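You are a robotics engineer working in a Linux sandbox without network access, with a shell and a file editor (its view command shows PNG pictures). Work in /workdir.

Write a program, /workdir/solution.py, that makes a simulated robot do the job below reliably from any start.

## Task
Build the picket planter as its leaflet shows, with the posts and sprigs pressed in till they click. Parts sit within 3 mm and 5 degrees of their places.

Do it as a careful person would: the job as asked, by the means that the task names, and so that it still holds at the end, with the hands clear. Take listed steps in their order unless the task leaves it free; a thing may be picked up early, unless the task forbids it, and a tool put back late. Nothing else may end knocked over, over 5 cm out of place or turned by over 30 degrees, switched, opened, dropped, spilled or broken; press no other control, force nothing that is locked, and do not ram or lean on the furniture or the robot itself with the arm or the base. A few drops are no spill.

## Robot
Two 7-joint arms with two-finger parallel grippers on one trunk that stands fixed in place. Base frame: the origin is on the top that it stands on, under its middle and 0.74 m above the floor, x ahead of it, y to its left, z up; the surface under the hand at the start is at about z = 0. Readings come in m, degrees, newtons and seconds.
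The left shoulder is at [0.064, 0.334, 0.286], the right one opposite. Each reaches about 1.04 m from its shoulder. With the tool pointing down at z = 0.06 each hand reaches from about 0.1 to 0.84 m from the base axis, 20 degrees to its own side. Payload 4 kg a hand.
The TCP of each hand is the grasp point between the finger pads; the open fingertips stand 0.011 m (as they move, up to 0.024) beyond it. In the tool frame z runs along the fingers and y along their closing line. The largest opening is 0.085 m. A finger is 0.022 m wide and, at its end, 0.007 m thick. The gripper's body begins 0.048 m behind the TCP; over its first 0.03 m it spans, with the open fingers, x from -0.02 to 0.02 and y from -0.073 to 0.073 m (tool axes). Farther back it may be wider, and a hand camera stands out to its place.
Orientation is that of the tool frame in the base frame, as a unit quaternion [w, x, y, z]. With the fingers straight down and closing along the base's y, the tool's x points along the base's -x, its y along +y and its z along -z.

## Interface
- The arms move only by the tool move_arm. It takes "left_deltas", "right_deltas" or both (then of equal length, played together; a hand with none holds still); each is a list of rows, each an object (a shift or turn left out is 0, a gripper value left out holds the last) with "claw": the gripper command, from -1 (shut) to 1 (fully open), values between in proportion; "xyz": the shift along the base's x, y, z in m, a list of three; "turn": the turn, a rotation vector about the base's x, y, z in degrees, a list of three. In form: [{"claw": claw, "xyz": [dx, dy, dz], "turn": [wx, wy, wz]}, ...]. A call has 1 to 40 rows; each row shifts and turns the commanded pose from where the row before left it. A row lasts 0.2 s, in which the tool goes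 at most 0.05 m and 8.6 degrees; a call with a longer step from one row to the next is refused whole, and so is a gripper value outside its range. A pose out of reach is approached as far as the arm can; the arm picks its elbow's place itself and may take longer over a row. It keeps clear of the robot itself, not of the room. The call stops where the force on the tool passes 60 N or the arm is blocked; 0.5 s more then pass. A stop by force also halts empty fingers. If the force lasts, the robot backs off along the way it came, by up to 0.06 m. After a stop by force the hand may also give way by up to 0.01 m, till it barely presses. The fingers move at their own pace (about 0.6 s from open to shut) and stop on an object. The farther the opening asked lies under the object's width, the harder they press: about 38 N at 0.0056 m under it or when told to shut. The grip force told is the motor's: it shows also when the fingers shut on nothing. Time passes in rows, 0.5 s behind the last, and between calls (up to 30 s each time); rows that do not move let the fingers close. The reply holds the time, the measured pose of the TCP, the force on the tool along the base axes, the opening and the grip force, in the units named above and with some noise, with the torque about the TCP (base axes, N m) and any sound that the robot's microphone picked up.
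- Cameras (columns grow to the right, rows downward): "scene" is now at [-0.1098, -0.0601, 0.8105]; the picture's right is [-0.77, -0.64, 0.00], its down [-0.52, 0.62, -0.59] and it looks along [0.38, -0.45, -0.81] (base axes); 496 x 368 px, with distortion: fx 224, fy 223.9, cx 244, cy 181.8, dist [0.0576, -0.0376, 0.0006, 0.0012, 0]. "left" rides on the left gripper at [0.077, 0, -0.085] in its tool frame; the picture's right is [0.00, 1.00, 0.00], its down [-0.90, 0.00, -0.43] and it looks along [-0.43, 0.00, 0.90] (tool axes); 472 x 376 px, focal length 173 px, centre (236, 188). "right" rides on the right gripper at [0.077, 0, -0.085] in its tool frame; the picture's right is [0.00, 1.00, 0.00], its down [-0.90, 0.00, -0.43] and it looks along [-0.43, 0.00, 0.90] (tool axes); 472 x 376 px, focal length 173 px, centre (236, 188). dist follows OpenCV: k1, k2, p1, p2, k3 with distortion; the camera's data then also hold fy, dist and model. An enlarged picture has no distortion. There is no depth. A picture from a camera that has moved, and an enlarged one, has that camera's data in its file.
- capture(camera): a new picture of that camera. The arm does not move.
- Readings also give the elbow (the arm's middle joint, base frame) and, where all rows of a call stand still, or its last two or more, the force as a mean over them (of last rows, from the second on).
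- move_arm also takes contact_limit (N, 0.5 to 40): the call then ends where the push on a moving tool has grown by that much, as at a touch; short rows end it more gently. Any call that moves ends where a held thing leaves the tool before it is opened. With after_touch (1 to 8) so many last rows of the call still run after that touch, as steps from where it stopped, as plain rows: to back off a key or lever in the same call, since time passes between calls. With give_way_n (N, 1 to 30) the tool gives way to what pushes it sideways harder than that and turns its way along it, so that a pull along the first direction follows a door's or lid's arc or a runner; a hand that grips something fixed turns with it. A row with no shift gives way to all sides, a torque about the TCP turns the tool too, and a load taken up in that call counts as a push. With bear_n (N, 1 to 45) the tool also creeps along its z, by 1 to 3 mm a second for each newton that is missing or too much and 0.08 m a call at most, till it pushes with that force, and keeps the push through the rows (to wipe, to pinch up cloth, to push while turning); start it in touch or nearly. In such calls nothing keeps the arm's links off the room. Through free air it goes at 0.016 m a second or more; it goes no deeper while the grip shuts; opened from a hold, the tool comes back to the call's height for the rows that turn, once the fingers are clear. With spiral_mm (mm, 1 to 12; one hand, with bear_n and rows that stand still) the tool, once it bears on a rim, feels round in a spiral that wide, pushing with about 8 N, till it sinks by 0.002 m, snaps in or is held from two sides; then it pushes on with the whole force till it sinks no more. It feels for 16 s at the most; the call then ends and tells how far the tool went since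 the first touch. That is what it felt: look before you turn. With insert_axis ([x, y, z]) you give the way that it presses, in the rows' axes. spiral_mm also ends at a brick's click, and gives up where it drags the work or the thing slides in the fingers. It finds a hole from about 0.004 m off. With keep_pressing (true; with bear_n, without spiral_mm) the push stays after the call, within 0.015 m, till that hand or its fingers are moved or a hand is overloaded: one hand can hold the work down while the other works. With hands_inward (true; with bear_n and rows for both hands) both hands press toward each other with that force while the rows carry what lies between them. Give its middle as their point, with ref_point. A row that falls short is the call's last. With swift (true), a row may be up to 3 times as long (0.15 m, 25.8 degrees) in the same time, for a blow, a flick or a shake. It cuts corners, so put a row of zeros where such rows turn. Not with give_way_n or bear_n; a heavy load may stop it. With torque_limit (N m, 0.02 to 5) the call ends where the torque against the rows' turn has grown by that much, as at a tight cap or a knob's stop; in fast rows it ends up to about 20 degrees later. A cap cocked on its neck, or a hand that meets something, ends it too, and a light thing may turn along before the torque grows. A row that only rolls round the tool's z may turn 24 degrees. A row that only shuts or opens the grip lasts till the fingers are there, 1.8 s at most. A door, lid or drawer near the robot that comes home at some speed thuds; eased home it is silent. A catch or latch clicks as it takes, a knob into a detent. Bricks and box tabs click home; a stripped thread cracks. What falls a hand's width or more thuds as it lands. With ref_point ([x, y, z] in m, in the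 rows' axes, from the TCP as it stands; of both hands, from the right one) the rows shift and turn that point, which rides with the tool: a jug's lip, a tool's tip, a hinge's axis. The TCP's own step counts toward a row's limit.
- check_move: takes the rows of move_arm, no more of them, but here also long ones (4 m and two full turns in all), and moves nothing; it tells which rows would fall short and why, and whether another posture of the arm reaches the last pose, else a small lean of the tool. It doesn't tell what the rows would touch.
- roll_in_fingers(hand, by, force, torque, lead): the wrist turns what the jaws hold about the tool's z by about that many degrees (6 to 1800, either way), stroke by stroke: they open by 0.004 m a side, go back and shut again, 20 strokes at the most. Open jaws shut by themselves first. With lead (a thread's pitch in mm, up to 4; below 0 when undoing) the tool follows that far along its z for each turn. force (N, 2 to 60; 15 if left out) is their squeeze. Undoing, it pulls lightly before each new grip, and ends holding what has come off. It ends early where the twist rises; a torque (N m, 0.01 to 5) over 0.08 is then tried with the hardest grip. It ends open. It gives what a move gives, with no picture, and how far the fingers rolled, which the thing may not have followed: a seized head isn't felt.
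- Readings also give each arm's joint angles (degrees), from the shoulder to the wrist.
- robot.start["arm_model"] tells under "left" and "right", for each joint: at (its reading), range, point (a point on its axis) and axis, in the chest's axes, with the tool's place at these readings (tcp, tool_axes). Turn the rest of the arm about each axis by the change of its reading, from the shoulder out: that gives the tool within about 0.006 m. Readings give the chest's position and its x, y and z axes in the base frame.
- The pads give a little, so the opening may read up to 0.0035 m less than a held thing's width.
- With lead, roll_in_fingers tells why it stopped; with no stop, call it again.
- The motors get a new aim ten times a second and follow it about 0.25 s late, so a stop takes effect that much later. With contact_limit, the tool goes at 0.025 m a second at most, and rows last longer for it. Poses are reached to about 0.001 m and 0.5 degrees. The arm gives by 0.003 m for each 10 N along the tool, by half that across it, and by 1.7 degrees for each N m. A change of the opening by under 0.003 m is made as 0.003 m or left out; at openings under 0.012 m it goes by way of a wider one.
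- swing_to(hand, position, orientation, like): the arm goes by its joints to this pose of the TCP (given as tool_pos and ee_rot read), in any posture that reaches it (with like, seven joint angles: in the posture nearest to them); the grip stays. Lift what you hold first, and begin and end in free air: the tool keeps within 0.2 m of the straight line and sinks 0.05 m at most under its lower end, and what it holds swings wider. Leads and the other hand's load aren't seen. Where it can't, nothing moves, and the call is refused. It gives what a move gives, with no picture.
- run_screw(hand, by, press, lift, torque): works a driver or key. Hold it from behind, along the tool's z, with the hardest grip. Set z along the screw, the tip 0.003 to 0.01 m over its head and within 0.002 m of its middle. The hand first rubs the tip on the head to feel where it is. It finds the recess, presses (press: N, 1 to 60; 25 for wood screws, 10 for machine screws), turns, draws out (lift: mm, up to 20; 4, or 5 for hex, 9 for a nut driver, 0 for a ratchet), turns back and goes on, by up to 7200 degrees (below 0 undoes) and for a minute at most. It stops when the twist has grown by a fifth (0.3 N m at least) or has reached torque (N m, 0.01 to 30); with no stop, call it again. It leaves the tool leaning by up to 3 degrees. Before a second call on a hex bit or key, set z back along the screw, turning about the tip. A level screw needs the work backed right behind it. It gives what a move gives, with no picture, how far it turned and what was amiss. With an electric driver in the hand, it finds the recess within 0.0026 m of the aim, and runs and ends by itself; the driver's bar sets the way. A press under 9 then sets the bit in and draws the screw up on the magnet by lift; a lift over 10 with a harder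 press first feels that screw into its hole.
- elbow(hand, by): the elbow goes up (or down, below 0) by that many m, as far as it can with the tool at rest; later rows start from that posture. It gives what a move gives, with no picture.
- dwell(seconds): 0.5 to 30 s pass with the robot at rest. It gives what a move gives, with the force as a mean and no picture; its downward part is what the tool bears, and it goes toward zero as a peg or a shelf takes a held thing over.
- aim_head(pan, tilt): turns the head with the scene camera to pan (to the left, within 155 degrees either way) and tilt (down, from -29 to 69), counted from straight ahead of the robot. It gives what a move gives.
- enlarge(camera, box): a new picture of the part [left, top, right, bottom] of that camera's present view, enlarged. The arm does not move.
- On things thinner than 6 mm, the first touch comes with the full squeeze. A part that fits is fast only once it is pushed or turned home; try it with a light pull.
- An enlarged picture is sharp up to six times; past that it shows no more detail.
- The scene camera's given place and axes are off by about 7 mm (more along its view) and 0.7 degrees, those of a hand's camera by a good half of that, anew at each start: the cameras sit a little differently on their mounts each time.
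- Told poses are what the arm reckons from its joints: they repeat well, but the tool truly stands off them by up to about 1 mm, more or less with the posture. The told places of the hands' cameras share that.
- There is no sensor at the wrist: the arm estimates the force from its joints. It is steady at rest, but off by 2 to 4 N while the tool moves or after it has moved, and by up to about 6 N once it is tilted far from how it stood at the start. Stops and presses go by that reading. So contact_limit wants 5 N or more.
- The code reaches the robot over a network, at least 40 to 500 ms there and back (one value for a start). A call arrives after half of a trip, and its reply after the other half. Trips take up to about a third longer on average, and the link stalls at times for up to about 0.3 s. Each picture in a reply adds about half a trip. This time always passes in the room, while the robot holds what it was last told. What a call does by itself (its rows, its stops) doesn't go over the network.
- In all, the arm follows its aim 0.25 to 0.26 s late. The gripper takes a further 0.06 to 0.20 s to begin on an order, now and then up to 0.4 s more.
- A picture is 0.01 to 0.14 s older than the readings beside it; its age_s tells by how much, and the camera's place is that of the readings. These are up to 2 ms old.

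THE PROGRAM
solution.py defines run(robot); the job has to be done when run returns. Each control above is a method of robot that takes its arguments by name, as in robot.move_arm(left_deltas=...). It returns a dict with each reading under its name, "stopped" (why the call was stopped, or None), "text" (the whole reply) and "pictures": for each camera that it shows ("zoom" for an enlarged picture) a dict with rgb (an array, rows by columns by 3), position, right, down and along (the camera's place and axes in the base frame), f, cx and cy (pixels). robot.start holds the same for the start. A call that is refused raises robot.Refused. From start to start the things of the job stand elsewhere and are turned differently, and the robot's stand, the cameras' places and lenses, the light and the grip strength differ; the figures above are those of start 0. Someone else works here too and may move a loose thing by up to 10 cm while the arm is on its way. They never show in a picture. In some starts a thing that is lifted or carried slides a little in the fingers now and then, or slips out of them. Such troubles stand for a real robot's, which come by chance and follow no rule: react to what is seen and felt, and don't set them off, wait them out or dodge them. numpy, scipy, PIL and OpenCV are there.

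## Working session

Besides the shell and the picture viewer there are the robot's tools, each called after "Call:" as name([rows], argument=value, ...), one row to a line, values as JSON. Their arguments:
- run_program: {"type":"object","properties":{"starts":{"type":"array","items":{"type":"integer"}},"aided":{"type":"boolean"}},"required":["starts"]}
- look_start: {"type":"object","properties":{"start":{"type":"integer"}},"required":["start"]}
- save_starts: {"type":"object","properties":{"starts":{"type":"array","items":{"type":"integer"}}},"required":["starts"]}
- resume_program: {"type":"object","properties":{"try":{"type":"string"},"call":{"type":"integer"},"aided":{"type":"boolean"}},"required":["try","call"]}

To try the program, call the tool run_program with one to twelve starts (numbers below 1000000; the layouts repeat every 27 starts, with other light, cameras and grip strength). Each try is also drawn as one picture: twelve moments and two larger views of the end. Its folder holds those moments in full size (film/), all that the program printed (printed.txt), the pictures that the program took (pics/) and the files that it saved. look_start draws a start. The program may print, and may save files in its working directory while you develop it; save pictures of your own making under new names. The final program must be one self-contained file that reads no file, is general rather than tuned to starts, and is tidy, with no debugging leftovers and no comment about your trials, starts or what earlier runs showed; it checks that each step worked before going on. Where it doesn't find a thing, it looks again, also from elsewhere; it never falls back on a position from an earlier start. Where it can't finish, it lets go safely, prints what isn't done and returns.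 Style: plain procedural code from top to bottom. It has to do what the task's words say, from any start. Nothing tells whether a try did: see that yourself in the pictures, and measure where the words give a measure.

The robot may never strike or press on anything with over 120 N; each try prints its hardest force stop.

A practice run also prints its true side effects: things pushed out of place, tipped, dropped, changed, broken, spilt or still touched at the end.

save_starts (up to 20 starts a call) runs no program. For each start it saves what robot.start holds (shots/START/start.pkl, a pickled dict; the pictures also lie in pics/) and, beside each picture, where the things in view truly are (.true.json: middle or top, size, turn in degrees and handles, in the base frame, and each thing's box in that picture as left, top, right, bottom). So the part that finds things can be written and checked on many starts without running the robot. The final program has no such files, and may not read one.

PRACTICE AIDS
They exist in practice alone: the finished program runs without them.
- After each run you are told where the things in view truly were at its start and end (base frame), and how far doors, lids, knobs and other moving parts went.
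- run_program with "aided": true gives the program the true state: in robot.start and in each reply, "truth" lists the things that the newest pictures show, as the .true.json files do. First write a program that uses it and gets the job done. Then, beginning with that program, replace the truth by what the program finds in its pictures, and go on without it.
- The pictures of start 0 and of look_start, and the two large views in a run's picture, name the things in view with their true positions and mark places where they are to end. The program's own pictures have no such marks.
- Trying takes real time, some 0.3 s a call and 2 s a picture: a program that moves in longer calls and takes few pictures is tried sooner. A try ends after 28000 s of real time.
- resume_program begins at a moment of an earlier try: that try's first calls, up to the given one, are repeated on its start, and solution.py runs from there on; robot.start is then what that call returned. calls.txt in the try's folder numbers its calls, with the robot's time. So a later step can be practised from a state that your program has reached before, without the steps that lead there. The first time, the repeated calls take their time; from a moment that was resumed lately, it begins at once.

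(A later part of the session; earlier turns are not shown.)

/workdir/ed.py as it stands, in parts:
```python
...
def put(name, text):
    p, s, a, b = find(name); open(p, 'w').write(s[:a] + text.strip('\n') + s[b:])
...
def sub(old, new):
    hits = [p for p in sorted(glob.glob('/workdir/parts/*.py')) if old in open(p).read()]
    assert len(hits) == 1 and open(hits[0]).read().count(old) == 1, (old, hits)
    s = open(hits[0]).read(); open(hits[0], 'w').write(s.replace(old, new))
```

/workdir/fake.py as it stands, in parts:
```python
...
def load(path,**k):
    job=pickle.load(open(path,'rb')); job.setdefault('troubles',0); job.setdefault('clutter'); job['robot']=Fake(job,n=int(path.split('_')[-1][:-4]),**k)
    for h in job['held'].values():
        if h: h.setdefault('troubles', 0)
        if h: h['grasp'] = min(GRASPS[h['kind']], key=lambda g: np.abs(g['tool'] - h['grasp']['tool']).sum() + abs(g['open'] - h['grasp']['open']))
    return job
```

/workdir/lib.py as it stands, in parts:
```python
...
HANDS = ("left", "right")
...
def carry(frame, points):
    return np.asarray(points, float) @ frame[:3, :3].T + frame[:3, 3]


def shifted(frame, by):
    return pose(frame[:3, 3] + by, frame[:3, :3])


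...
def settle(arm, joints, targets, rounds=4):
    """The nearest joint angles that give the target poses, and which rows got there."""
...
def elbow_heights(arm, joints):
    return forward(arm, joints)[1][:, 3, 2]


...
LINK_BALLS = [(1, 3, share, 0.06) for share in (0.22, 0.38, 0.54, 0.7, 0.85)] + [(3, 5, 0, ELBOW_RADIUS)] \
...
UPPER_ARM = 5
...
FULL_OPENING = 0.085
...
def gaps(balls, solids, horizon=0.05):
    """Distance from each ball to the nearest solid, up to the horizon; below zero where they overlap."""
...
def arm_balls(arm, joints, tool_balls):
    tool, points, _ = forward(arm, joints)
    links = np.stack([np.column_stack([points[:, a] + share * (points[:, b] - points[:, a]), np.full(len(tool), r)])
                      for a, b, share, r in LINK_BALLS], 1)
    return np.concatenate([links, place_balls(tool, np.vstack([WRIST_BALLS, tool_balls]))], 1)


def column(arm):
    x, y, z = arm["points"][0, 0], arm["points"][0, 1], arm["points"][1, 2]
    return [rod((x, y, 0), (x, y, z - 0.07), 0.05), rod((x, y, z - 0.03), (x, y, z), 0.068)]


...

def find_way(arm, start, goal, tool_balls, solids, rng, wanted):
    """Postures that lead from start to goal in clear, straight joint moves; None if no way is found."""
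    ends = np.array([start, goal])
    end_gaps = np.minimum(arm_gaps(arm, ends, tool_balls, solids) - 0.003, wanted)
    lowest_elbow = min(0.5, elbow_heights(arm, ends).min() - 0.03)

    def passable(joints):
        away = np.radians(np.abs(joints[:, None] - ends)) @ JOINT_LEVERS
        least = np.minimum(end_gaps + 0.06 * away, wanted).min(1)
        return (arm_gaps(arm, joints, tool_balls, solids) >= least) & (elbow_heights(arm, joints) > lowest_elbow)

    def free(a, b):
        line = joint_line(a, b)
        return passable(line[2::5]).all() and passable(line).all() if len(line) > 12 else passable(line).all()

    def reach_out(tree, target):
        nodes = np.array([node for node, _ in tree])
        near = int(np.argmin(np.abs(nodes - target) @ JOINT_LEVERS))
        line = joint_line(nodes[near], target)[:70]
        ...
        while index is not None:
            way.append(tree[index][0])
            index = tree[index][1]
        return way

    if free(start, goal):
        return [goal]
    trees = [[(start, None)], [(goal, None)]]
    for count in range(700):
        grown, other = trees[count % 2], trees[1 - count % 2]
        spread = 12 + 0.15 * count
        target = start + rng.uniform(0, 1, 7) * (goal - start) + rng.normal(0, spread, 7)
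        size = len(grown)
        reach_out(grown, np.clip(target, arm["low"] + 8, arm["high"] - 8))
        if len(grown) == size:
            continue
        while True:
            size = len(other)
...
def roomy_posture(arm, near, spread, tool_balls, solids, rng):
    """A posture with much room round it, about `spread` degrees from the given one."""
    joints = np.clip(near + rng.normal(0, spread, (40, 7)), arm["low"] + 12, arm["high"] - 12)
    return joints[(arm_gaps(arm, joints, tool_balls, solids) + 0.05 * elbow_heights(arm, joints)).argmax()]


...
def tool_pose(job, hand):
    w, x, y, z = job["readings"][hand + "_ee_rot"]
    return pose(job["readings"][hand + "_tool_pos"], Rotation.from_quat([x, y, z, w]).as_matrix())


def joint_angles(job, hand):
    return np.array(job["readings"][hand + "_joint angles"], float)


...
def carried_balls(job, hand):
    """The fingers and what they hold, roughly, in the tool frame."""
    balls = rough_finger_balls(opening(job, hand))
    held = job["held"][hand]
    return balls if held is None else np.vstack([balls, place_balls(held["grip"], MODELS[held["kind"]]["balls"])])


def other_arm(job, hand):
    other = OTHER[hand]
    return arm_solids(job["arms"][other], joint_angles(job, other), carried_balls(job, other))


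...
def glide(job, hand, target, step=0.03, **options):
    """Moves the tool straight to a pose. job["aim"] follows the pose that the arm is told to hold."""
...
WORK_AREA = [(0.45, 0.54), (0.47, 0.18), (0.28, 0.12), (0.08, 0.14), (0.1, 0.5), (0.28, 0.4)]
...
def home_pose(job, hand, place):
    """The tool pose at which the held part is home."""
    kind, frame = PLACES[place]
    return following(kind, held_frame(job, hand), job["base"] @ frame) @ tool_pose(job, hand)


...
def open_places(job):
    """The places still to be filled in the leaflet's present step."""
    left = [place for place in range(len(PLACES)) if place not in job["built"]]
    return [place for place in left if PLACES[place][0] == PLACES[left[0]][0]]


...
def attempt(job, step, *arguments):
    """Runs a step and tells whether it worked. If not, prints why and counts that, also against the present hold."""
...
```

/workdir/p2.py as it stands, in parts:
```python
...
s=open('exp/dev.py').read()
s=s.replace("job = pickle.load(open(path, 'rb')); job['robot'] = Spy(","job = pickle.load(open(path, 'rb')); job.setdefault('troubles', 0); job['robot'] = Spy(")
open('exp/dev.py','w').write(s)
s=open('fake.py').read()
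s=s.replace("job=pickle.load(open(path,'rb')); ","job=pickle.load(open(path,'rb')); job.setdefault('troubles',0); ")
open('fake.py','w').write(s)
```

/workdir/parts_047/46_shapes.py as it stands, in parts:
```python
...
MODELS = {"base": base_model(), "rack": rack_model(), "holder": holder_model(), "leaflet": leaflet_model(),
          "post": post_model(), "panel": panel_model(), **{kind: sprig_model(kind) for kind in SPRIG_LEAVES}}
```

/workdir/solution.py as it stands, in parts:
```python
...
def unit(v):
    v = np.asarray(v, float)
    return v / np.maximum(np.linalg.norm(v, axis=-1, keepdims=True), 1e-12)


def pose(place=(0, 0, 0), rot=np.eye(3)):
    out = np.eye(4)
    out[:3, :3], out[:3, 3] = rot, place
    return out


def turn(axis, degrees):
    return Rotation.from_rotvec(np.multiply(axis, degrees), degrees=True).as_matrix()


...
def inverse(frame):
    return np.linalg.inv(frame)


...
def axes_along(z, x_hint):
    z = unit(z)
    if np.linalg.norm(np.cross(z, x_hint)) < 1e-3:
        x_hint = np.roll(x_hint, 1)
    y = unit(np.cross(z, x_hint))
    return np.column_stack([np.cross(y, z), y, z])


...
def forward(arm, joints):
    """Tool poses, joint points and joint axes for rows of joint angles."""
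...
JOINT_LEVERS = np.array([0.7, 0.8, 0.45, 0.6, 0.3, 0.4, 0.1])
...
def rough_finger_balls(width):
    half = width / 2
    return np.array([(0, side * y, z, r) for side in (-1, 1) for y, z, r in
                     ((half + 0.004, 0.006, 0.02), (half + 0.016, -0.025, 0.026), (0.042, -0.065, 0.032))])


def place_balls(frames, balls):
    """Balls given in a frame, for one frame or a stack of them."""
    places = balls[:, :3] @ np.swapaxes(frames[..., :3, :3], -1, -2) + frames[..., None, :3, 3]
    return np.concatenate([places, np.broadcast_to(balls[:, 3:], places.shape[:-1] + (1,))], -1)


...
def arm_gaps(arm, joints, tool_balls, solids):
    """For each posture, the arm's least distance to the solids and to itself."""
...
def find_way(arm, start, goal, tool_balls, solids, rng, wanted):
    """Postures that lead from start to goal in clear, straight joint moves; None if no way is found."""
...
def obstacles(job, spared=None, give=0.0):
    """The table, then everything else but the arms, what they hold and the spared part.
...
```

```bash
cd /workdir && cp final_047.py solution.py; sed -n 140,342p parts/60_plan.py; grep -n "solids" parts/46_shapes.py
```

```text
def place_option(job, hand, place, grasp, solids, grip=None):
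    kind, frame = PLACES[place]
    tools = job["base"] @ frame @ turns_of(kind) @ (grasp["tool"] if grip is None else inverse(grip))
    shifts = (hover_shift(job, place), hover_shift(job, place) * Z, -0.008 * Z)
    tools = tools[~crowds_other_arm(job, hand, pose(shifts[0]) @ tools, grasp["width"], 0.02)]
    blind = ~in_plain_sight(carry(job["base"] @ frame, 0.06 * Z), (tools @ CAMERA_MOUNT)[:, :3, 3] + 0.03 * Z, solids)
    option = best_option(job, hand, tools, grasp["open"] - 0.005,
                         lambda tool: [*(shifted(tool, by) for by in shifts), backed(tool, 0.05)], solids, 0.4 * blind)
    return option and dict(option, grasp=grasp)


def press_option(job, place):
    """How the tips of shut fingers can press on the top of a part."""
    kind, frame = PLACES[place]
    pinch = MODELS[kind]["top"] * Z + 0.0035 * Y
    leans = np.array([0, -15, -30])
    on_top = [grasp_at(pinch, leaning(lean), 0, 0, 0, "top")["tool"] for lean in leans]
    tools = np.concatenate([job["base"] @ frame @ turned(Z, spin) @ on_top for spin in range(0, 360, 30)])
    solids = obstacles(but_for(job, place))
    options = [best_option(job, hand, tools, 0, lambda tool: [shifted(tool, 0.05 * Z), shifted(tool, -0.004 * Z)],
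                           solids, np.tile(lean_cost(leans), 12))
               for hand in HANDS]
    return cheapest(options)


def rest_option(job, hand):
    """How the held part can be laid, as flat as may be, on a free spot of the table."""
    held, rng, solids = job["held"][hand], job["rng"], obstacles(job)
    model, count = MODELS[held["kind"]], 2500
    others = solids[1:] + [keep_out(job)] + both_columns(job)
    for tilt in (88, 60, 30, 0):
        frames = np.tile(np.eye(4), (count, 1, 1))
        frames[:, :3, :3] = spin_matrices(Z, rng.uniform(0, 2 * np.pi, count)) @ turn(X, tilt)
        spots = rng.uniform((0.05, job["edge"] + 0.05, 0), (job["far"] - 0.08, job["border"], 0), (count, 3))
        frames[:, :3, 3] = spots - frames[:, :3, :3] @ model["middle"]
        frames[:, 2, 3] -= (carry(frames[0], model["balls"][:, :3])[:, 2] - model["balls"][:, 3]).min()
        room = gaps(place_balls(frames, model["balls"]), others).min(1)
        costs = 2 * (1 - room / 0.05) ** 2 + 1.5 * np.linalg.norm(spots - (0.35, job["edge"] + 0.4, 0), axis=1)
        best = [k for k in np.argsort(costs) if room[k] > 0.008][:60]
        tools = (frames[best, None] @ turns_of(held["kind"]) @ inverse(held["grip"])).reshape(-1, 4, 4)
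        costs = np.repeat(costs[best], len(model["turns"])) + 0.5 * (1 + tools[:, 2, 2]) + 2.5 * tools[:, 2, 1] ** 2
        option = best and best_option(job, hand, tools, held["grasp"]["open"],
                                      lambda tool: [shifted(tool, 0.09 * Z), tool, backed(tool, 0.07)], solids, costs)
        if option:
            return option
    return None


def hand_gaps(kind, tool, width, grasp):
    """For each turn of the part, the room between a hand that holds it and one that comes for the grasp."""
    holder = place_balls(tool, hand_balls(width + 0.012))
    comer = place_balls(np.stack([turns_of(kind) @ backed(grasp["tool"], back) for back in (0, 0.03)], 1),
                        hand_balls(grasp["open"]))
    comer = comer.reshape(len(comer), -1, 4)
    return np.array([(cdist(balls[:, :3], holder[:, :3]) - balls[:, 3:] - holder[:, 3]).min() for balls in comer])


def can_pass(kind, held, grasp):
    return held["zone"] != grasp["zone"] and hand_gaps(kind, held["tool"], held["width"], grasp).max() > 0.006


def passes_between(kind, start, end):
    """The hands and grasps by which a part gets from one option's hold to another's; None if there is no such chain."""
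    if start["hand"] != end["hand"]:
        return [end] if can_pass(kind, start["grasp"], end["grasp"]) else None
    if start["grasp"] is end["grasp"]:
        return []
    for middle in sorted(GRASPS[kind], key=lambda grasp: grasp["cost"]):
        if can_pass(kind, start["grasp"], middle) and can_pass(kind, middle, end["grasp"]):
            return [{"hand": OTHER[start["hand"]], "grasp": middle}, end]
    return None


def pick_cost(grasp):
    return 0.2 if grasp["final"] else grasp["cost"]


def best_route(kind, starts, ends):
    """The cheapest way from one of the holds in `starts` to one in `ends`, as (cost, start, passes, end), or None."""
    routes = []
    for start, end in itertools.product(starts, ends):
        same_hand, same_grasp = start["hand"] == end["hand"], start["grasp"] is end["grasp"]
        extra = 0 if same_hand and same_grasp else (1.8 if same_hand else 1.1) + pick_cost(start["grasp"])
        routes.append((start["cost"] + end["cost"] + end["grasp"]["cost"] + extra, start, end))
    for cost, start, end in sorted(routes, key=lambda route: route[0])[:60]:
        passes = passes_between(kind, start, end)
        if passes is not None:
            return cost, start, passes, end
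    return None


def pick_options(job, part, give):
    solids = obstacles(job, part, give)
    grasps = [grasp for grasp in GRASPS[part["kind"]] if grasp["zone"] == "top" or not is_upright(part)]
    return [option for hand in HANDS for grasp in grasps if (option := pick_option(job, hand, part, grasp, solids))]


def place_options(job, place, spared=None):
    solids = obstacles(job, spared)
    grasps = [grasp for grasp in GRASPS[PLACES[place][0]] if grasp["final"]]
    return [option for hand in HANDS for grasp in grasps if (option := place_option(job, hand, place, grasp, solids))]


def plan_pass(job, giver, grasp):
    """A meeting in free air at which the other hand can take the held part with this grasp.

    Gives the posture of the giving arm, the part's frame and the pose of the taking tool."""
    taker, held, rng = OTHER[giver], job["held"][giver], job["rng"]
    room = hand_gaps(held["kind"], inverse(held["grip"]), held["grasp"]["width"], grasp)
    turns = turns_of(held["kind"])[room > min(0.02, room.max() - 0.002)]
    count = 6000
    frames = np.tile(np.eye(4), (count, 1, 1))
    frames[:, :3, :3] = Rotation.random(count, rng).as_matrix()
    middle = np.clip(job["edge"] + 0.35, -0.22, 0)
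    places = rng.uniform((0.3, middle - 0.08, 0.22), (0.45, middle + 0.08, 0.4), (count, 3))
    frames[:, :3, 3] = places - frames[:, :3, :3] @ MODELS[held["kind"]]["middle"]
    tools = {giver: frames @ inverse(held["grip"]),
             taker: frames @ turns[rng.integers(len(turns), size=count)] @ grasp["tool"]}
    wrists = {hand: tool[:, :3, 3] - 0.33 * tool[:, :3, 2] for hand, tool in tools.items()}
    costs = places[:, 2] + np.maximum(0, 0.4 - (wrists["left"] - wrists["right"])[:, 1]) * 3
    for hand, wrist in wrists.items():
        span = np.linalg.norm(wrist - job["arms"][hand]["points"][1], axis=1)
        costs += (np.maximum(0, np.abs(span - 0.46) - 0.1) + np.maximum(0, 0.33 - wrist[:, 2])
                  + np.maximum(0, job["edge"] + 0.12 - wrist[:, 1])) * 6
    costs += turn_angles(tool_pose(job, giver), tools[giver]) / 900
    solids, meetings = obstacles(job), []
    for k in np.argsort(costs)[:80]:
        give, take = tools[giver][k], tools[taker][k]
        give_joints, give_merit = rate_postures(job["arms"][giver], [give, backed(give, 0.07)],
                                                solids + parked_solids(job, taker), carried_balls(job, giver))
        if len(give_joints):
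            best = np.argmin(np.abs(give_joints - joint_angles(job, giver)).sum(1) / 1500 - give_merit)
            giving = arm_solids(job["arms"][giver], give_joints[best], rough_finger_balls(held["grasp"]["open"]))
            take_joints, take_merit = rate_postures(job["arms"][taker], [backed(take, 0.07), take], solids + giving)
            if len(take_joints):
                meetings.append((costs[k] - give_merit[best] - take_merit[0], give_joints[best], frames[k], take))
        if len(meetings) == 8:
            break
    if not meetings:
        raise Trouble(f"the hands found no place to pass the {held['kind']}")
    return min(meetings, key=lambda meeting: meeting[0])[1:]


# ---------------------------------------------------------------- choosing what to pick up

def part_gap(part, solids, lift=0.0):
    return gaps(place_balls(shifted(part["frame"], lift * Z), MODELS[part["kind"]]["balls"]), solids, 0.1).min()


def part_solids(part):
    return placed_solids(part["frame"], MODELS[part["kind"]]["solids"])


def is_covered(job, part):
    """Whether another loose part lies on this one."""
    solids = [solid for other in job["loose"] if other is not part and not is_upright(other)
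              for solid in part_solids(other)]
    return min(part_gap(part, solids, lift) for lift in (0.015, 0.03, 0.045)) < min(part_gap(part, solids), 0) - 0.004


def in_the_way(job):
    """The loose parts that lie where others are to go."""
    solids = [solid for place, (kind, frame) in enumerate(PLACES) if place not in job["built"]
              for solid in part_solids({"kind": kind, "frame": job["base"] @ frame})]
    return [part for part in job["loose"] if part_gap(part, solids) < 0.004]


def neighbours(job, parts):
    solids = [solid for part in parts for solid in part_solids(part)]
    return [other for other in job["loose"]
            if not is_upright(other) and all(other is not part for part in parts) and part_gap(other, solids) < 0.025]


def best_pick(job, part, ends, gives):
    """The best way to pick a part up, with its way into the planter in mind if `ends` are given.

    Where there is no other way, the fingers may brush lying sprigs aside, by one of the `gives` (m)."""
    for level, give in enumerate(gives):
        starts = pick_options(job, part, give)
        route = best_route(part["kind"], starts, ends) if ends else None
        if route:
            pick = dict(route[1], cost=route[0])
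        else:
            pick = cheapest(dict(start, cost=start["cost"] + pick_cost(start["grasp"]) + 3) for start in starts)
        if pick:
            return dict(pick, part=part, frame=part["frame"], ends=ends, give=give, cost=pick["cost"] + level)
    return None


def choose_pick(job, place):
    """What to pick up next: a part that is in the way, one for this place, or one that hems those in."""
    kind = PLACES[place][0]
    blocking, wanted = in_the_way(job), [part for part in job["loose"] if part["kind"] == kind]
    ends = place_options(job, place)
    for gives in ((0, 0.004), (0.004, 0.03)):
        for parts in (blocking, neighbours(job, blocking), wanted, neighbours(job, wanted)):
            pick = cheapest(best_pick(job, part, ends if part["kind"] == kind else [], gives)
                            for part in parts if gives[0] or not is_covered(job, part))
            if pick:
                return pick
    raise Trouble(f"no {kind} can be reached" if wanted else f"no {kind} was found")
102:    solids = [rod(0.002 * Z, leaves * Z, 0.003)] + [box(pose(b[:3]), (0, 0, 0), b[3]) for b in balls[-5:]]
103:    return {"shape": sprig_shape(kind), "samples": np.vstack(samples), "balls": balls, "solids": solids,
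113:            "solids": [slab((-0.009, -0.009, POST_PEG), (0.009, 0.009, 0.1)), rod(0.005 * Z, 0.1 * Z, 0.004)],
127:            "solids": [slab((-0.0665, -0.004, 0), (0.0665, 0.004, 0.0685)),
138:            "solids": [slab((-0.084, -0.084, 0), (0.084, 0.084, PLATE_TOP)),
148:            "solids": [slab(*block) for block in blocks + rails]}
155:            "solids": [slab(low, high)],
165:            "solids": [box(turned(Y, 19) @ pose((0.05, 0, 0.155)), (0.052, 0.215, 0.16)),
```

```bash
cd /workdir && ./build.sh && cp final_047.py solution.py && ls runs | grep -E "start(16|43|70|97)$"; cat > tmp/w10.py <<'E'
import sys,glob; sys.path.insert(0,'/workdir')
from fake import *
np.set_printoptions(precision=3,suppress=True,linewidth=200)
f=sorted(glob.glob('runs/034_start43/job_*.pkl'),key=lambda f:int(f.split('_')[-1][:-4]))
job=load(f[0]); print('edge',job['edge'],'far',job['far'],job['base'][:3,3])
job['base']=pose((0.272,-0.15,0),turn(Z,-90)); job['built']=list(range(9)); job['loose']=[]
arm=job['arms']['right']
q0=np.array([-2.0,33.9,1.6,102.7,19.0,61.3,0.3]); q1=np.array([-4.5,30.8,-1.7,104.2,-49.7,70.0,-51.4])
T=forward(arm,q0[None])[0][0]
mid=np.array([0.381,-0.452,0.108]); ax=unit((mid-T[:3,3])*[1,1,0]); ax=np.array([-np.sin(np.radians(76)),-np.cos(np.radians(76)),0]); print(ax)
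F=pose(mid-0.0825*ax,axes_along(ax,X))
balls=np.vstack([rough_finger_balls(0.005),place_balls(inverse(T)@F,MODELS['blossom']['balls'])])
solids=obstacles(job)
line=np.linspace(q0,q1,13)
walls=solids[:4]; rest=solids[4:]
ends=np.array([q0,q1]); eg=np.minimum(arm_gaps(arm,ends,balls,solids)-0.003,0.025)
away=np.radians(np.abs(line[:,None]-ends))@JOINT_LEVERS
print('walls  ',arm_gaps(arm,line,balls,walls)); print('rest   ',arm_gaps(arm,line,balls,rest)); print('allowed',np.minimum(eg+0.06*away,0.025).min(1))
print(find_way(arm,q0,q1,balls,solids,job['rng'],0.025))
E
python3 tmp/w10.py; sed -n 85,112p parts/46_shapes.py
```

```text
034_start43
edge -0.4829999999999999 far 0.732 [ 0.272 -0.149  0.   ]
[-0.97  -0.242  0.   ]
walls   [0.001 0.02  0.042 0.05  0.05  0.05  0.05  0.05  0.05  0.05  0.05  0.05  0.05 ]
rest    [ 0.05   0.05   0.05   0.05   0.047  0.007 -0.009  0.002  0.021  0.045  0.05   0.05   0.05 ]
allowed [-0.002  0.001  0.004  0.007  0.01   0.013  0.016  0.019  0.023  0.025  0.025  0.025  0.025]
[array([ -1.9  ,  22.375,   3.117, 101.635, -21.154,  69.077, -18.984]), array([ -4.5,  30.8,  -1.7, 104.2, -49.7,  70. , -51.4])]
def along_z(heights, radius=0.0):
    """Points on the z axis at these heights, or four around it at each."""
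    return np.array([turn(Z, a) @ [radius, 0, z] for z in heights for a in range(0, 360 if radius else 1, 90)])


def sprig_model(kind):
    leaves, head = SPRIG_LEAVES[kind], SPRIG_LEAVES[kind] + HEAD
    samples = [samples_of(STEM, 1.2, along_z(np.linspace(0.004, leaves - 0.005, 12))),
               samples_of(STEM, 0.3, along_z([0.024], 0.0035)), samples_of(NO_STEM, 0.15, along_z([-0.007, -0.012])),
               samples_of(LEAF, 0.6, along_z(leaves + np.array([0.01, 0.02, 0.03]))),
               samples_of(LEAF, 0.6, along_z(leaves + np.array([0.028, 0.043]), 0.011)),
               samples_of(WHITE if kind == "blossom" else FRUIT, 1.2,
                          np.vstack([along_z([head + 0.002], 0.009), along_z([head + 0.008])]))]
    balls = [ball_row(0.004 * Z, leaves * Z, 0.0045, 11), ball_row(0.024 * Z, 0.024 * Z, 0.007, 1)] \
        + [ball_row((leaves + z) * Z, (leaves + z) * Z, r, 1)
           for z, r in ((0.014, 0.012), (0.031, 0.02), (0.047, 0.024), (HEAD, 0.016))]
    balls = np.vstack(balls)
    solids = [rod(0.002 * Z, leaves * Z, 0.003)] + [box(pose(b[:3]), (0, 0, 0), b[3]) for b in balls[-5:]]
    return {"shape": sprig_shape(kind), "samples": np.vstack(samples), "balls": balls, "solids": solids,
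            "turns": range(0, 360, 15), "middle": (leaves + 0.035) * Z,
            "top": head + (0.01 if kind == "blossom" else 0.014)}


def post_model():
    beside = [(x, 0, z) for x in (-0.018, 0.018) for z in (0.02, 0.05, 0.08)]
    beside += [(0, 0, -0.008), (0, 0, 0.11), (-0.011, 0, 0.004), (0.011, 0, 0.004)]
    return {"shape": post_shape(), "samples": samples_of(WHITE, 1, along_z(np.linspace(0.03, 0.095, 5), 0.004)),
            "balls": np.vstack([ball_row(0.024 * Z, 0.092 * Z, 0.0115, 7), ball_row(0.005 * Z, 0.01 * Z, 0.005, 2)]),
```

```bash
cd /workdir && cat > tmp/w11.py <<'E'
import sys,glob; sys.path.insert(0,'/workdir')
from fake import *
np.set_printoptions(precision=3,suppress=True,linewidth=200)
out=[]
for f in glob.glob('runs/0[234]*/job_*.pkl'):
    if int(f[5:8])<28: continue
    try: job=load(f)
    except Exception as e: continue
    if job['leaflet'] is None: continue
    for h in HANDS:
        arm=job['arms'][h]; q=joint_angles(job,h)[None]; balls=carried_balls(job,h); solids=obstacles(job)+other_arm(job,h)
        g=arm_gaps(arm,q,balls,solids)[0]
        if g<0.0:
            B=arm_balls(arm,q,balls)[0]; per=[gaps(B,[s]) for s in solids]; k=int(np.argmin([p.min() for p in per]))
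            out.append((g,f,h,job['held'][h] and job['held'][h]['kind'],k,len(solids),int(per[k].argmin()),len(B),per[k].min(),solids[k][0][:3,3]))
        else: out.append((g,))
print(len(out),np.percentile([o[0] for o in out],[0,1,2,5,10,25,50]))
for o in sorted(out,key=lambda o:o[0])[:30]: print('%.3f'%o[0],*o[1:])
E
timeout 570 python3 tmp/w11.py
```

```text
2764 [-0.024  0.005  0.008  0.014  0.02   0.03   0.046]
-0.024 runs/029_start45/job_641.pkl right short 48 95 37 42 0.005058978493710754 [ 0.174 -0.364  0.053]
-0.005 runs/028_start4/job_214.pkl right None 79 101 20 26 -0.005317202632204155 [ 0.148 -0.355  0.066]
-0.004 runs/029_start36/job_448.pkl right blossom 1 95 22 42 -0.004182128391610335 [ 0.    -1.748  0.5  ]
-0.004 runs/030_start45/job_410.pkl left None 4 101 5 26 -0.003520821055086054 [-0.07  0.    0.42]
-0.003 runs/034_start34/job_514.pkl left short 4 95 5 42 -0.0027085099927432327 [-0.07  0.    0.42]
-0.002 runs/034_start30/job_237.pkl right None 79 101 20 26 -0.0023177109811573816 [ 0.175 -0.342  0.066]
-0.001 runs/028_start4/job_315.pkl right tall 60 95 26 42 -0.0007822290003846434 [ 0.293 -0.286  0.061]
-0.001 runs/029_start44/job_301.pkl right tall 3 95 26 42 -0.0005432997460542112 [ 0.   -1.87 -0.45]
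-0.000 runs/034_start52/job_471.pkl right blossom 1 95 22 42 -0.00028116331810498774 [ 0.    -1.748  0.5  ]
0.000
0.000
0.001
0.002
0.003
0.003
0.003
0.003
0.003
0.003
0.003
0.003
0.003
0.004
0.004
0.004
0.004
0.004
0.005
0.005
0.005
```

```bash
cd /workdir && nproc && cat t_seq.py | head -70; cat ed.py; sed -n 1,171p parts/40_cam.py | grep -n "def outlooks" -A48
```

```text
2
from t_plan import *
for s in (sys.argv[1:] or (0,1,2,3,6,7,9,13,19,21,23,26)):
    job=load(s); job['failed']=[]; job['aim']={}; out=[]; t=time.time()
    for n in range(30):
        places=open_places(job)
        if not places: break
        try: pick=choose_pick(job,places[0])
        except Trouble as e: out.append(str(e)); break
        part=pick['part']; job['loose']=[p for p in job['loose'] if p is not part]
        txt='%s %s/%d %.1f%s'%(part['kind'][:2],show(pick),1000*pick['grasp']['open'],pick['cost'],' give%.3f'%pick['give'] if pick['give'] else '')
        if pick['ends']: job['built'].append(places[0])
        else:
            h=pick['hand']; job['held'][h]={'kind':part['kind'],'grasp':pick['grasp'],'grip':inverse(pick['tool'])@part['frame']}
            r=rest_option(job,h)
            if r is None: out.append(txt+' NOREST'); break
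            F=r['tool']@job['held'][h]['grip']; job['held'][h]=None; job['loose'].append({'kind':part['kind'],'frame':F}); txt+=' ASIDE%s %.1f'%(carry(F,MODELS[part['kind']]['middle']).round(2),r['cost'])
        out.append(txt)
    print(s,' | '.join(out),'t %.0f'%(time.time()-t),flush=True)
import glob
def find(name):
    for p in sorted(glob.glob('/workdir/parts/*.py')):
        s = open(p).read(); a = s.find('\ndef %s(' % name)
        if a >= 0:
            b = s.find('\n\n\n', a + 1); b = len(s.rstrip('\n')) if b < 0 else b
            return p, s, a + 1, b
    raise KeyError(name)
def put(name, text):
    p, s, a, b = find(name); open(p, 'w').write(s[:a] + text.strip('\n') + s[b:])
def drop(name):
    p, s, a, b = find(name); open(p, 'w').write(s[:a] + s[b + 3:])
def after(name, text):
    p, s, a, b = find(name); open(p, 'w').write(s[:b] + '\n\n\n' + text.strip('\n') + s[b:])
def sub(old, new):
    hits = [p for p in sorted(glob.glob('/workdir/parts/*.py')) if old in open(p).read()]
    assert len(hits) == 1 and open(hits[0]).read().count(old) == 1, (old, hits)
    s = open(hits[0]).read(); open(hits[0], 'w').write(s.replace(old, new))
120:def outlooks(job, hand, points, distance, unlike=(), slant=0, toward=(), avoid=(), screens=()):
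121-    """Postures from which the hand's camera sees the points, best first.
122-
123-    The view is wanted at about `slant` degrees from the vertical, or else from one of the directions `toward`,
124-    well apart from the views in `unlike`, past the solids in `screens`, and with the arm clear of those in `avoid`."""
125-    arm, target = job["arms"][hand], np.mean(points, 0)
126-    blinds = other_arm(job, hand) + column(arm) + POLE + list(screens)
127-    solids = obstacles(job) + other_arm(job, hand) + list(avoid)
128-    own_balls = np.vstack([WRIST_BALLS, carried_balls(job, hand)])
129-    choices = []
130-    slanted = [(tilt, a + tilt) for tilt in (13, 26, 39, 52, 65) for a in range(0, 360, 45 if tilt < 20 else 30)]
131-    for tilt, around in [(0, 0)] + slanted:
132-        way = turn(Z, around) @ turn(Y, tilt) @ Z
133-        if any(angle_between(way, view["frame"][:3, 3] - target) < 22 for view in unlike):
134-            continue
135-        amiss = min((angle_between(way, wish) for wish in toward), default=abs(tilt - slant))
136-        if amiss > 50:
137-            continue
138-        for stretch in (1, 1.25, 1.6):
139-            eye = target + stretch * distance * way
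140-            hidden = 1 - in_plain_sight(eye, points, blinds).mean()
141-            for top in range(0, 360, 45):
142-                choices.append((amiss / 45 + 0.8 * (stretch - 1) + 4 * hidden, eye, turn(Z, top) @ X))
143-    tools = np.array([aiming_tool(job, hand, eye, target, top) for _, eye, top in choices])
144-    costs = np.array([cost for cost, _, _ in choices]) + 2 * variety(job, len(choices))
145-    costs += turn_angles(tool_pose(job, hand), tools) / 600
146-    for view in unlike:
147-        if view["camera"] == hand:
148-            costs += 0.5 * np.maximum(0, tools[:, :3, 1] @ view["frame"][:3, 0]) ** 2
149-    clear = gaps(place_balls(tools, own_balls), solids + column(arm)).min(1) > 0.02
150-    found = []
151-    for k in np.flatnonzero(clear)[np.argsort(costs[clear])]:
152-        if len(found) >= 4 and costs[k] - 0.9 > sorted(cost for cost, _ in found)[0] or len(found) >= 25:
153-            break
154-        joints, merit = ranked_postures(job, hand, [tools[k]], solids)
155-        for q, worth in zip(joints[:2], merit):
156-            links = arm_solids(arm, q, np.empty((0, 4)))[2:4]
157-            hidden = 1 - in_plain_sight(choices[k][1], points, links).mean()
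158-            found.append((costs[k] - worth + 4 * hidden + np.abs(q - joint_angles(job, hand)).sum() / 1500, q))
159-    return [q for _, q in sorted(found, key=lambda choice: choice[0])[:5]]
160-
161-
162-def look_at(job, hand, points, distance, **wishes):
163-    """Brings a hand's camera to where it sees the points, and takes an enlarged picture of them."""
164-    swing(job, hand, outlooks(job, hand, points, distance, **wishes))
165-    return close_up(job, hand, points)
166-
167-
168-def patch(centre, radius, height=0.0):
```

```bash
cd /workdir && cat > t_dry.py <<'E'
"""kinematic dry run of whole jobs; logs every swing problem"""
import sys,glob,time,copy,pickle
import lib
from fake import *
class Dry(Fake):
    def swing_to(s,hand,position,orientation,like): s.n+=1; return s.out(hand,np.array(like))
    def move_arm(s,**k):
        job=s.job; hand='left' if 'left_deltas' in k else 'right'; rows=k[hand+'_deltas']; q=joint_angles(job,hand); T=job['aim'][hand].copy(); r={}
        for row in rows:
            if 'claw' in row: r[hand+'_opening']=(row['claw']+1)/2*FULL_OPENING
            if 'xyz' in row:
                T=pose(T[:3,3]+row['xyz'],Rotation.from_rotvec(np.radians(row.get('turn',[0,0,0]))).as_matrix()@T[:3,:3]); q=settle(job['arms'][hand],q[None],T)[0][0]
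        return dict(s.out(hand,q),**r)
def take_hold(job,hand,kind,frame,grasp):
    job['readings'][hand+'_opening']=grasp['width']; grip=inverse(tool_pose(job,hand))@frame
    job['held'][hand]={'kind':kind,'grasp':grasp,'grip':shifted(grip,-carry(grip,grasp['pinch'])*Y),'troubles':0}
def lower_in(job,hand,place): glide(job,hand,home_pose(job,hand,place)); job['clicked']=True
for n,f in dict(close_up=lambda *a,**k:{'frame':np.eye(4),'camera':''},refit=lambda *a,**k:1,fit_share=lambda *a:1,measure_grip=lambda *a:True,sight_part=lambda *a,**k:True,is_seated=lambda *a:True,press=lambda *a:None,take_hold=take_hold,lower_in=lower_in,without=lambda v,*a:v).items(): setattr(lib,n,f)
LOG=[]; _swing=lib.swing
def swing(job,hand,goals):
    LOG.append((copy.deepcopy({k:v for k,v in job.items() if k not in ('robot',)}),hand,np.array(goals))); _swing(job,hand,goals)
lib.swing=swing
def firsts():
    got={}
    for d in sorted(glob.glob('runs/034_*'))+sorted(glob.glob('runs/029_*'))+sorted(glob.glob('runs/028_*')):
        fs=sorted(glob.glob(d+'/job_*.pkl'),key=lambda f:int(f.split('_')[-1][:-4])); lay=int(d.split('start')[1])%27
        if fs and lay not in got: got[lay]=fs[0]
    return got
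if __name__=='__main__':
    part=int(sys.argv[1]); tag=sys.argv[2]
    for lay,f in sorted(firsts().items())[part::2]:
        job=load(f); job['robot']=Dry(job); LOG.clear(); t=time.time(); job.setdefault('far',0.685)
        for step in range(80):
            if not open_places(job) or job['troubles']>5: break
            n=len(job['built'])
            if not attempt(job,lib.next_step): attempt(job,lib.free_hands)
            if len(job['built'])>n: job['troubles']=0
            if step in (17,22): attempt(job,lib.overview,WORK_AREA)
        attempt(job,lib.leave_off)
        print(lay,f,'edge %.3f'%job['edge'],'built',len(job['built']),'swings',len(LOG),'calls',job['robot'].n,'t %.0f'%(time.time()-t),flush=True)
        pickle.dump(LOG,open('tmp/dry_%s_%d.pkl'%(tag,lay),'wb'))
E
export OMP_NUM_THREADS=1 OPENBLAS_NUM_THREADS=1
(python3 t_dry.py 0 old > tmp/d0.txt 2>&1 &  python3 t_dry.py 1 old > tmp/d1.txt 2>&1; wait); cat tmp/d0.txt tmp/d1.txt
```

```text
Still running in the background as job /tmp/bash_jobs.1000/40b6253cc5c9 (pid 13087).
```

```bash
cd /workdir && cp lib.py lib_047.py && python3 - <<'E'
from ed import *
put('gaps','''
def near_pairs(balls, solids, horizon):
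    """Which balls may lie within the horizon of which solids, and their distances; below zero where they overlap."""
    frames, halves, radii = (np.array(values) for values in zip(*solids))
    reach = np.linalg.norm(halves, axis=1) + radii + horizon
    i, k = np.nonzero(cdist(balls[:, :3], frames[:, :3, 3]) < reach + balls[:, 3:])
    beyond = np.abs(np.einsum("ni,nij->nj", balls[i, :3] - frames[k, :3, 3], frames[k, :3, :3])) - halves[k]
    outside = np.maximum(beyond, 0)
    inside = np.minimum(np.maximum(np.maximum(beyond[:, 0], beyond[:, 1]), beyond[:, 2]), 0)
    return i, k, np.sqrt(np.einsum("ni,ni->n", outside, outside)) + inside - radii[k] - balls[i, 3]


def gaps(balls, solids, horizon=0.05):
    """Distance from each ball to the nearest solid, up to the horizon."""
    flat = balls.reshape(-1, 4)
    nearest = np.full(len(flat), horizon)
    if len(solids) and len(flat):
        i, _, apart = near_pairs(flat, solids, horizon)
        np.minimum.at(nearest, i, apart)
    return nearest.reshape(balls.shape[:-1])
''')
put('arm_gaps','''
def own_gaps(arm, balls):
    """For each set of an arm's balls, its least distance to itself."""
    upper, hand = balls[:, :UPPER_ARM - 1], balls[:, len(LINK_BALLS):]
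    apart = np.linalg.norm(upper[:, :, None, :3] - hand[:, None, :, :3], axis=-1)
    own = apart - upper[:, :, None, 3] - hand[:, None, :, 3]
    return np.minimum(gaps(balls[:, UPPER_ARM:], column(arm)).min(1), own.min((1, 2)))


def arm_gaps(arm, joints, tool_balls, solids):
    """For each posture, the arm's least distance to the solids and to itself."""
    balls = arm_balls(arm, joints, tool_balls)
    return np.minimum(gaps(balls, solids).min(1), own_gaps(arm, balls))


def gap_tables(arm, joints, tool_balls, solids, horizon):
    """For each posture, the distances of the links (first row) and of the hand (second row) to each of the solids.

    A last column holds the arm's distance to itself, in the first row."""
    balls = arm_balls(arm, joints, tool_balls)
    tables = np.full((len(joints), 2, len(solids) + 1), horizon)
    i, k, apart = near_pairs(balls.reshape(-1, 4), solids, horizon)
    posture, ball = np.divmod(i, balls.shape[1])
    np.minimum.at(tables, (posture, 1 * (ball >= len(LINK_BALLS)), k), apart)
    tables[:, 0, -1] = own_gaps(arm, balls)
    return tables
''')
sub('''def find_way(arm, start, goal, tool_balls, solids, rng, wanted):
    """Postures that lead from start to goal in clear, straight joint moves; None if no way is found."""
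    ends = np.array([start, goal])
    end_gaps = np.minimum(arm_gaps(arm, ends, tool_balls, solids) - 0.003, wanted)
    lowest_elbow = min(0.5, elbow_heights(arm, ends).min() - 0.03)

    def passable(joints):
        away = np.radians(np.abs(joints[:, None] - ends)) @ JOINT_LEVERS
        least = np.minimum(end_gaps + 0.06 * away, wanted).min(1)
        return (arm_gaps(arm, joints, tool_balls, solids) >= least) & (elbow_heights(arm, joints) > lowest_elbow)
''','''def find_way(arm, start, goal, tool_balls, solids, rng, margins, effort):
    """Postures that lead from start to goal in clear, straight joint moves; None if no way is found.

    The links and the hand keep their margins. Only toward a solid that is nearer at an end may they have less there."""
    ends, wanted, horizon = np.array([start, goal]), np.reshape(margins, (2, 1)), max(margins) + 0.003
    end_gaps = gap_tables(arm, ends, tool_balls, solids, horizon) - 0.003
    lowest_elbow = min(0.5, elbow_heights(arm, ends).min() - 0.03)

    def passable(joints):
        away = np.radians(np.abs(joints[:, None] - ends)) @ JOINT_LEVERS
        least = np.minimum((end_gaps + 0.06 * away[..., None, None]).min(1), wanted)
        clear = (gap_tables(arm, joints, tool_balls, solids, horizon) >= least).all((1, 2))
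        return clear & (elbow_heights(arm, joints) > lowest_elbow)
''')
sub("    for count in range(700):\n        grown","    for count in range(effort):\n        grown")
sub('''    """A posture with much room round it, about `spread` degrees from the given one."""
    joints = np.clip(near + rng.normal(0, spread, (40, 7)), arm["low"] + 12, arm["high"] - 12)
    return joints[(arm_gaps(arm, joints, tool_balls, solids) + 0.05 * elbow_heights(arm, joints)).argmax()]''',
'''    """A posture with much room round it, about `spread` degrees from the given one; None if there is none."""
    joints = np.clip(near + rng.normal(0, spread, (60, 7)), arm["low"] + 12, arm["high"] - 12)
    joints = joints[arm_gaps(arm, joints, tool_balls, solids) > 0.02]
    merits = arm_gaps(arm, joints, tool_balls, solids) + 0.05 * elbow_heights(arm, joints)
    return joints[merits.argmax()] if len(joints) else None''')
E
cat tmp/d0.txt tmp/d1.txt
```

```text
0 runs/034_start27/job_44.pkl edge -0.734 built 15 swings 108 calls 224 t 133
2 runs/029_start29/job_34.pkl edge -0.885 built 15 swings 103 calls 235 t 130
4 runs/034_start31/job_32.pkl edge -0.733 built 15 swings 115 calls 225 t 144
6 runs/034_start33/job_33.pkl edge -0.484 built 15 swings 111 calls 279 t 154
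1 runs/034_start28/job_30.pkl edge -0.832 built 15 swings 95 calls 205 t 122
3 runs/034_start30/job_31.pkl edge -0.687 built 15 swings 104 calls 213 t 119
5 runs/029_start32/job_32.pkl edge -0.835 built 15 swings 105 calls 250 t 132
7 runs/034_start34/job_34.pkl edge -0.484 built 15 swings 95 calls 315 t 149
```

```bash
cd /workdir && sleep 240; cat tmp/d0.txt tmp/d1.txt; pgrep -f t_dry
```

```text
0 runs/034_start27/job_44.pkl edge -0.734 built 15 swings 108 calls 224 t 133
2 runs/029_start29/job_34.pkl edge -0.885 built 15 swings 103 calls 235 t 130
4 runs/034_start31/job_32.pkl edge -0.733 built 15 swings 115 calls 225 t 144
6 runs/034_start33/job_33.pkl edge -0.484 built 15 swings 111 calls 279 t 154
8 runs/029_start35/job_32.pkl edge -0.784 built 15 swings 91 calls 190 t 113
10 runs/029_start37/job_34.pkl edge -0.786 built 15 swings 115 calls 246 t 136
12 runs/029_start39/job_30.pkl edge -0.885 built 15 swings 102 calls 194 t 170
14 runs/029_start41/job_34.pkl edge -0.482 built 15 swings 102 calls 218 t 153
16 runs/034_start43/job_37.pkl edge -0.483 built 15 swings 102 calls 232 t 159
18 runs/034_start72/job_30.pkl edge -0.736 built 15 swings 109 calls 242 t 126
20 runs/029_start47/job_32.pkl edge -0.484 built 15 swings 100 calls 230 t 156
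22 runs/034_start49/job_30.pkl edge -0.885 built 15 swings 118 calls 243 t 157
24 runs/034_start51/job_31.pkl edge -0.885 built 15 swings 104 calls 209 t 143
26 runs/028_start26/job_31.pkl edge -0.684 built 15 swings 103 calls 231 t 169
1 runs/034_start28/job_30.pkl edge -0.832 built 15 swings 95 calls 205 t 122
3 runs/034_start30/job_31.pkl edge -0.687 built 15 swings 104 calls 213 t 119
5 runs/029_start32/job_32.pkl edge -0.835 built 15 swings 105 calls 250 t 132
7 runs/034_start34/job_34.pkl edge -0.484 built 15 swings 95 calls 315 t 149
9 runs/029_start36/job_31.pkl edge -0.484 built 15 swings 96 calls 252 t 136
11 runs/029_start38/job_31.pkl edge -0.783 built 15 swings 110 calls 230 t 187
13 runs/034_start40/job_28.pkl edge -0.433 built 15 swings 107 calls 297 t 203
15 runs/029_start42/job_30.pkl edge -0.886 built 15 swings 94 calls 202 t 145
17 runs/029_start44/job_30.pkl edge -0.735 built 15 swings 96 calls 230 t 147
19 runs/028_start19/job_33.pkl edge -0.737 built 15 swings 107 calls 253 t 154
21 runs/028_start21/job_30.pkl edge -0.686 built 15 swings 117 calls 283 t 152
23 runs/028_start23/job_31.pkl edge -0.684 built 7 swings 141 calls 202 t 131
25 runs/034_start52/job_31.pkl edge -0.484 built 15 swings 106 calls 230 t 166
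```

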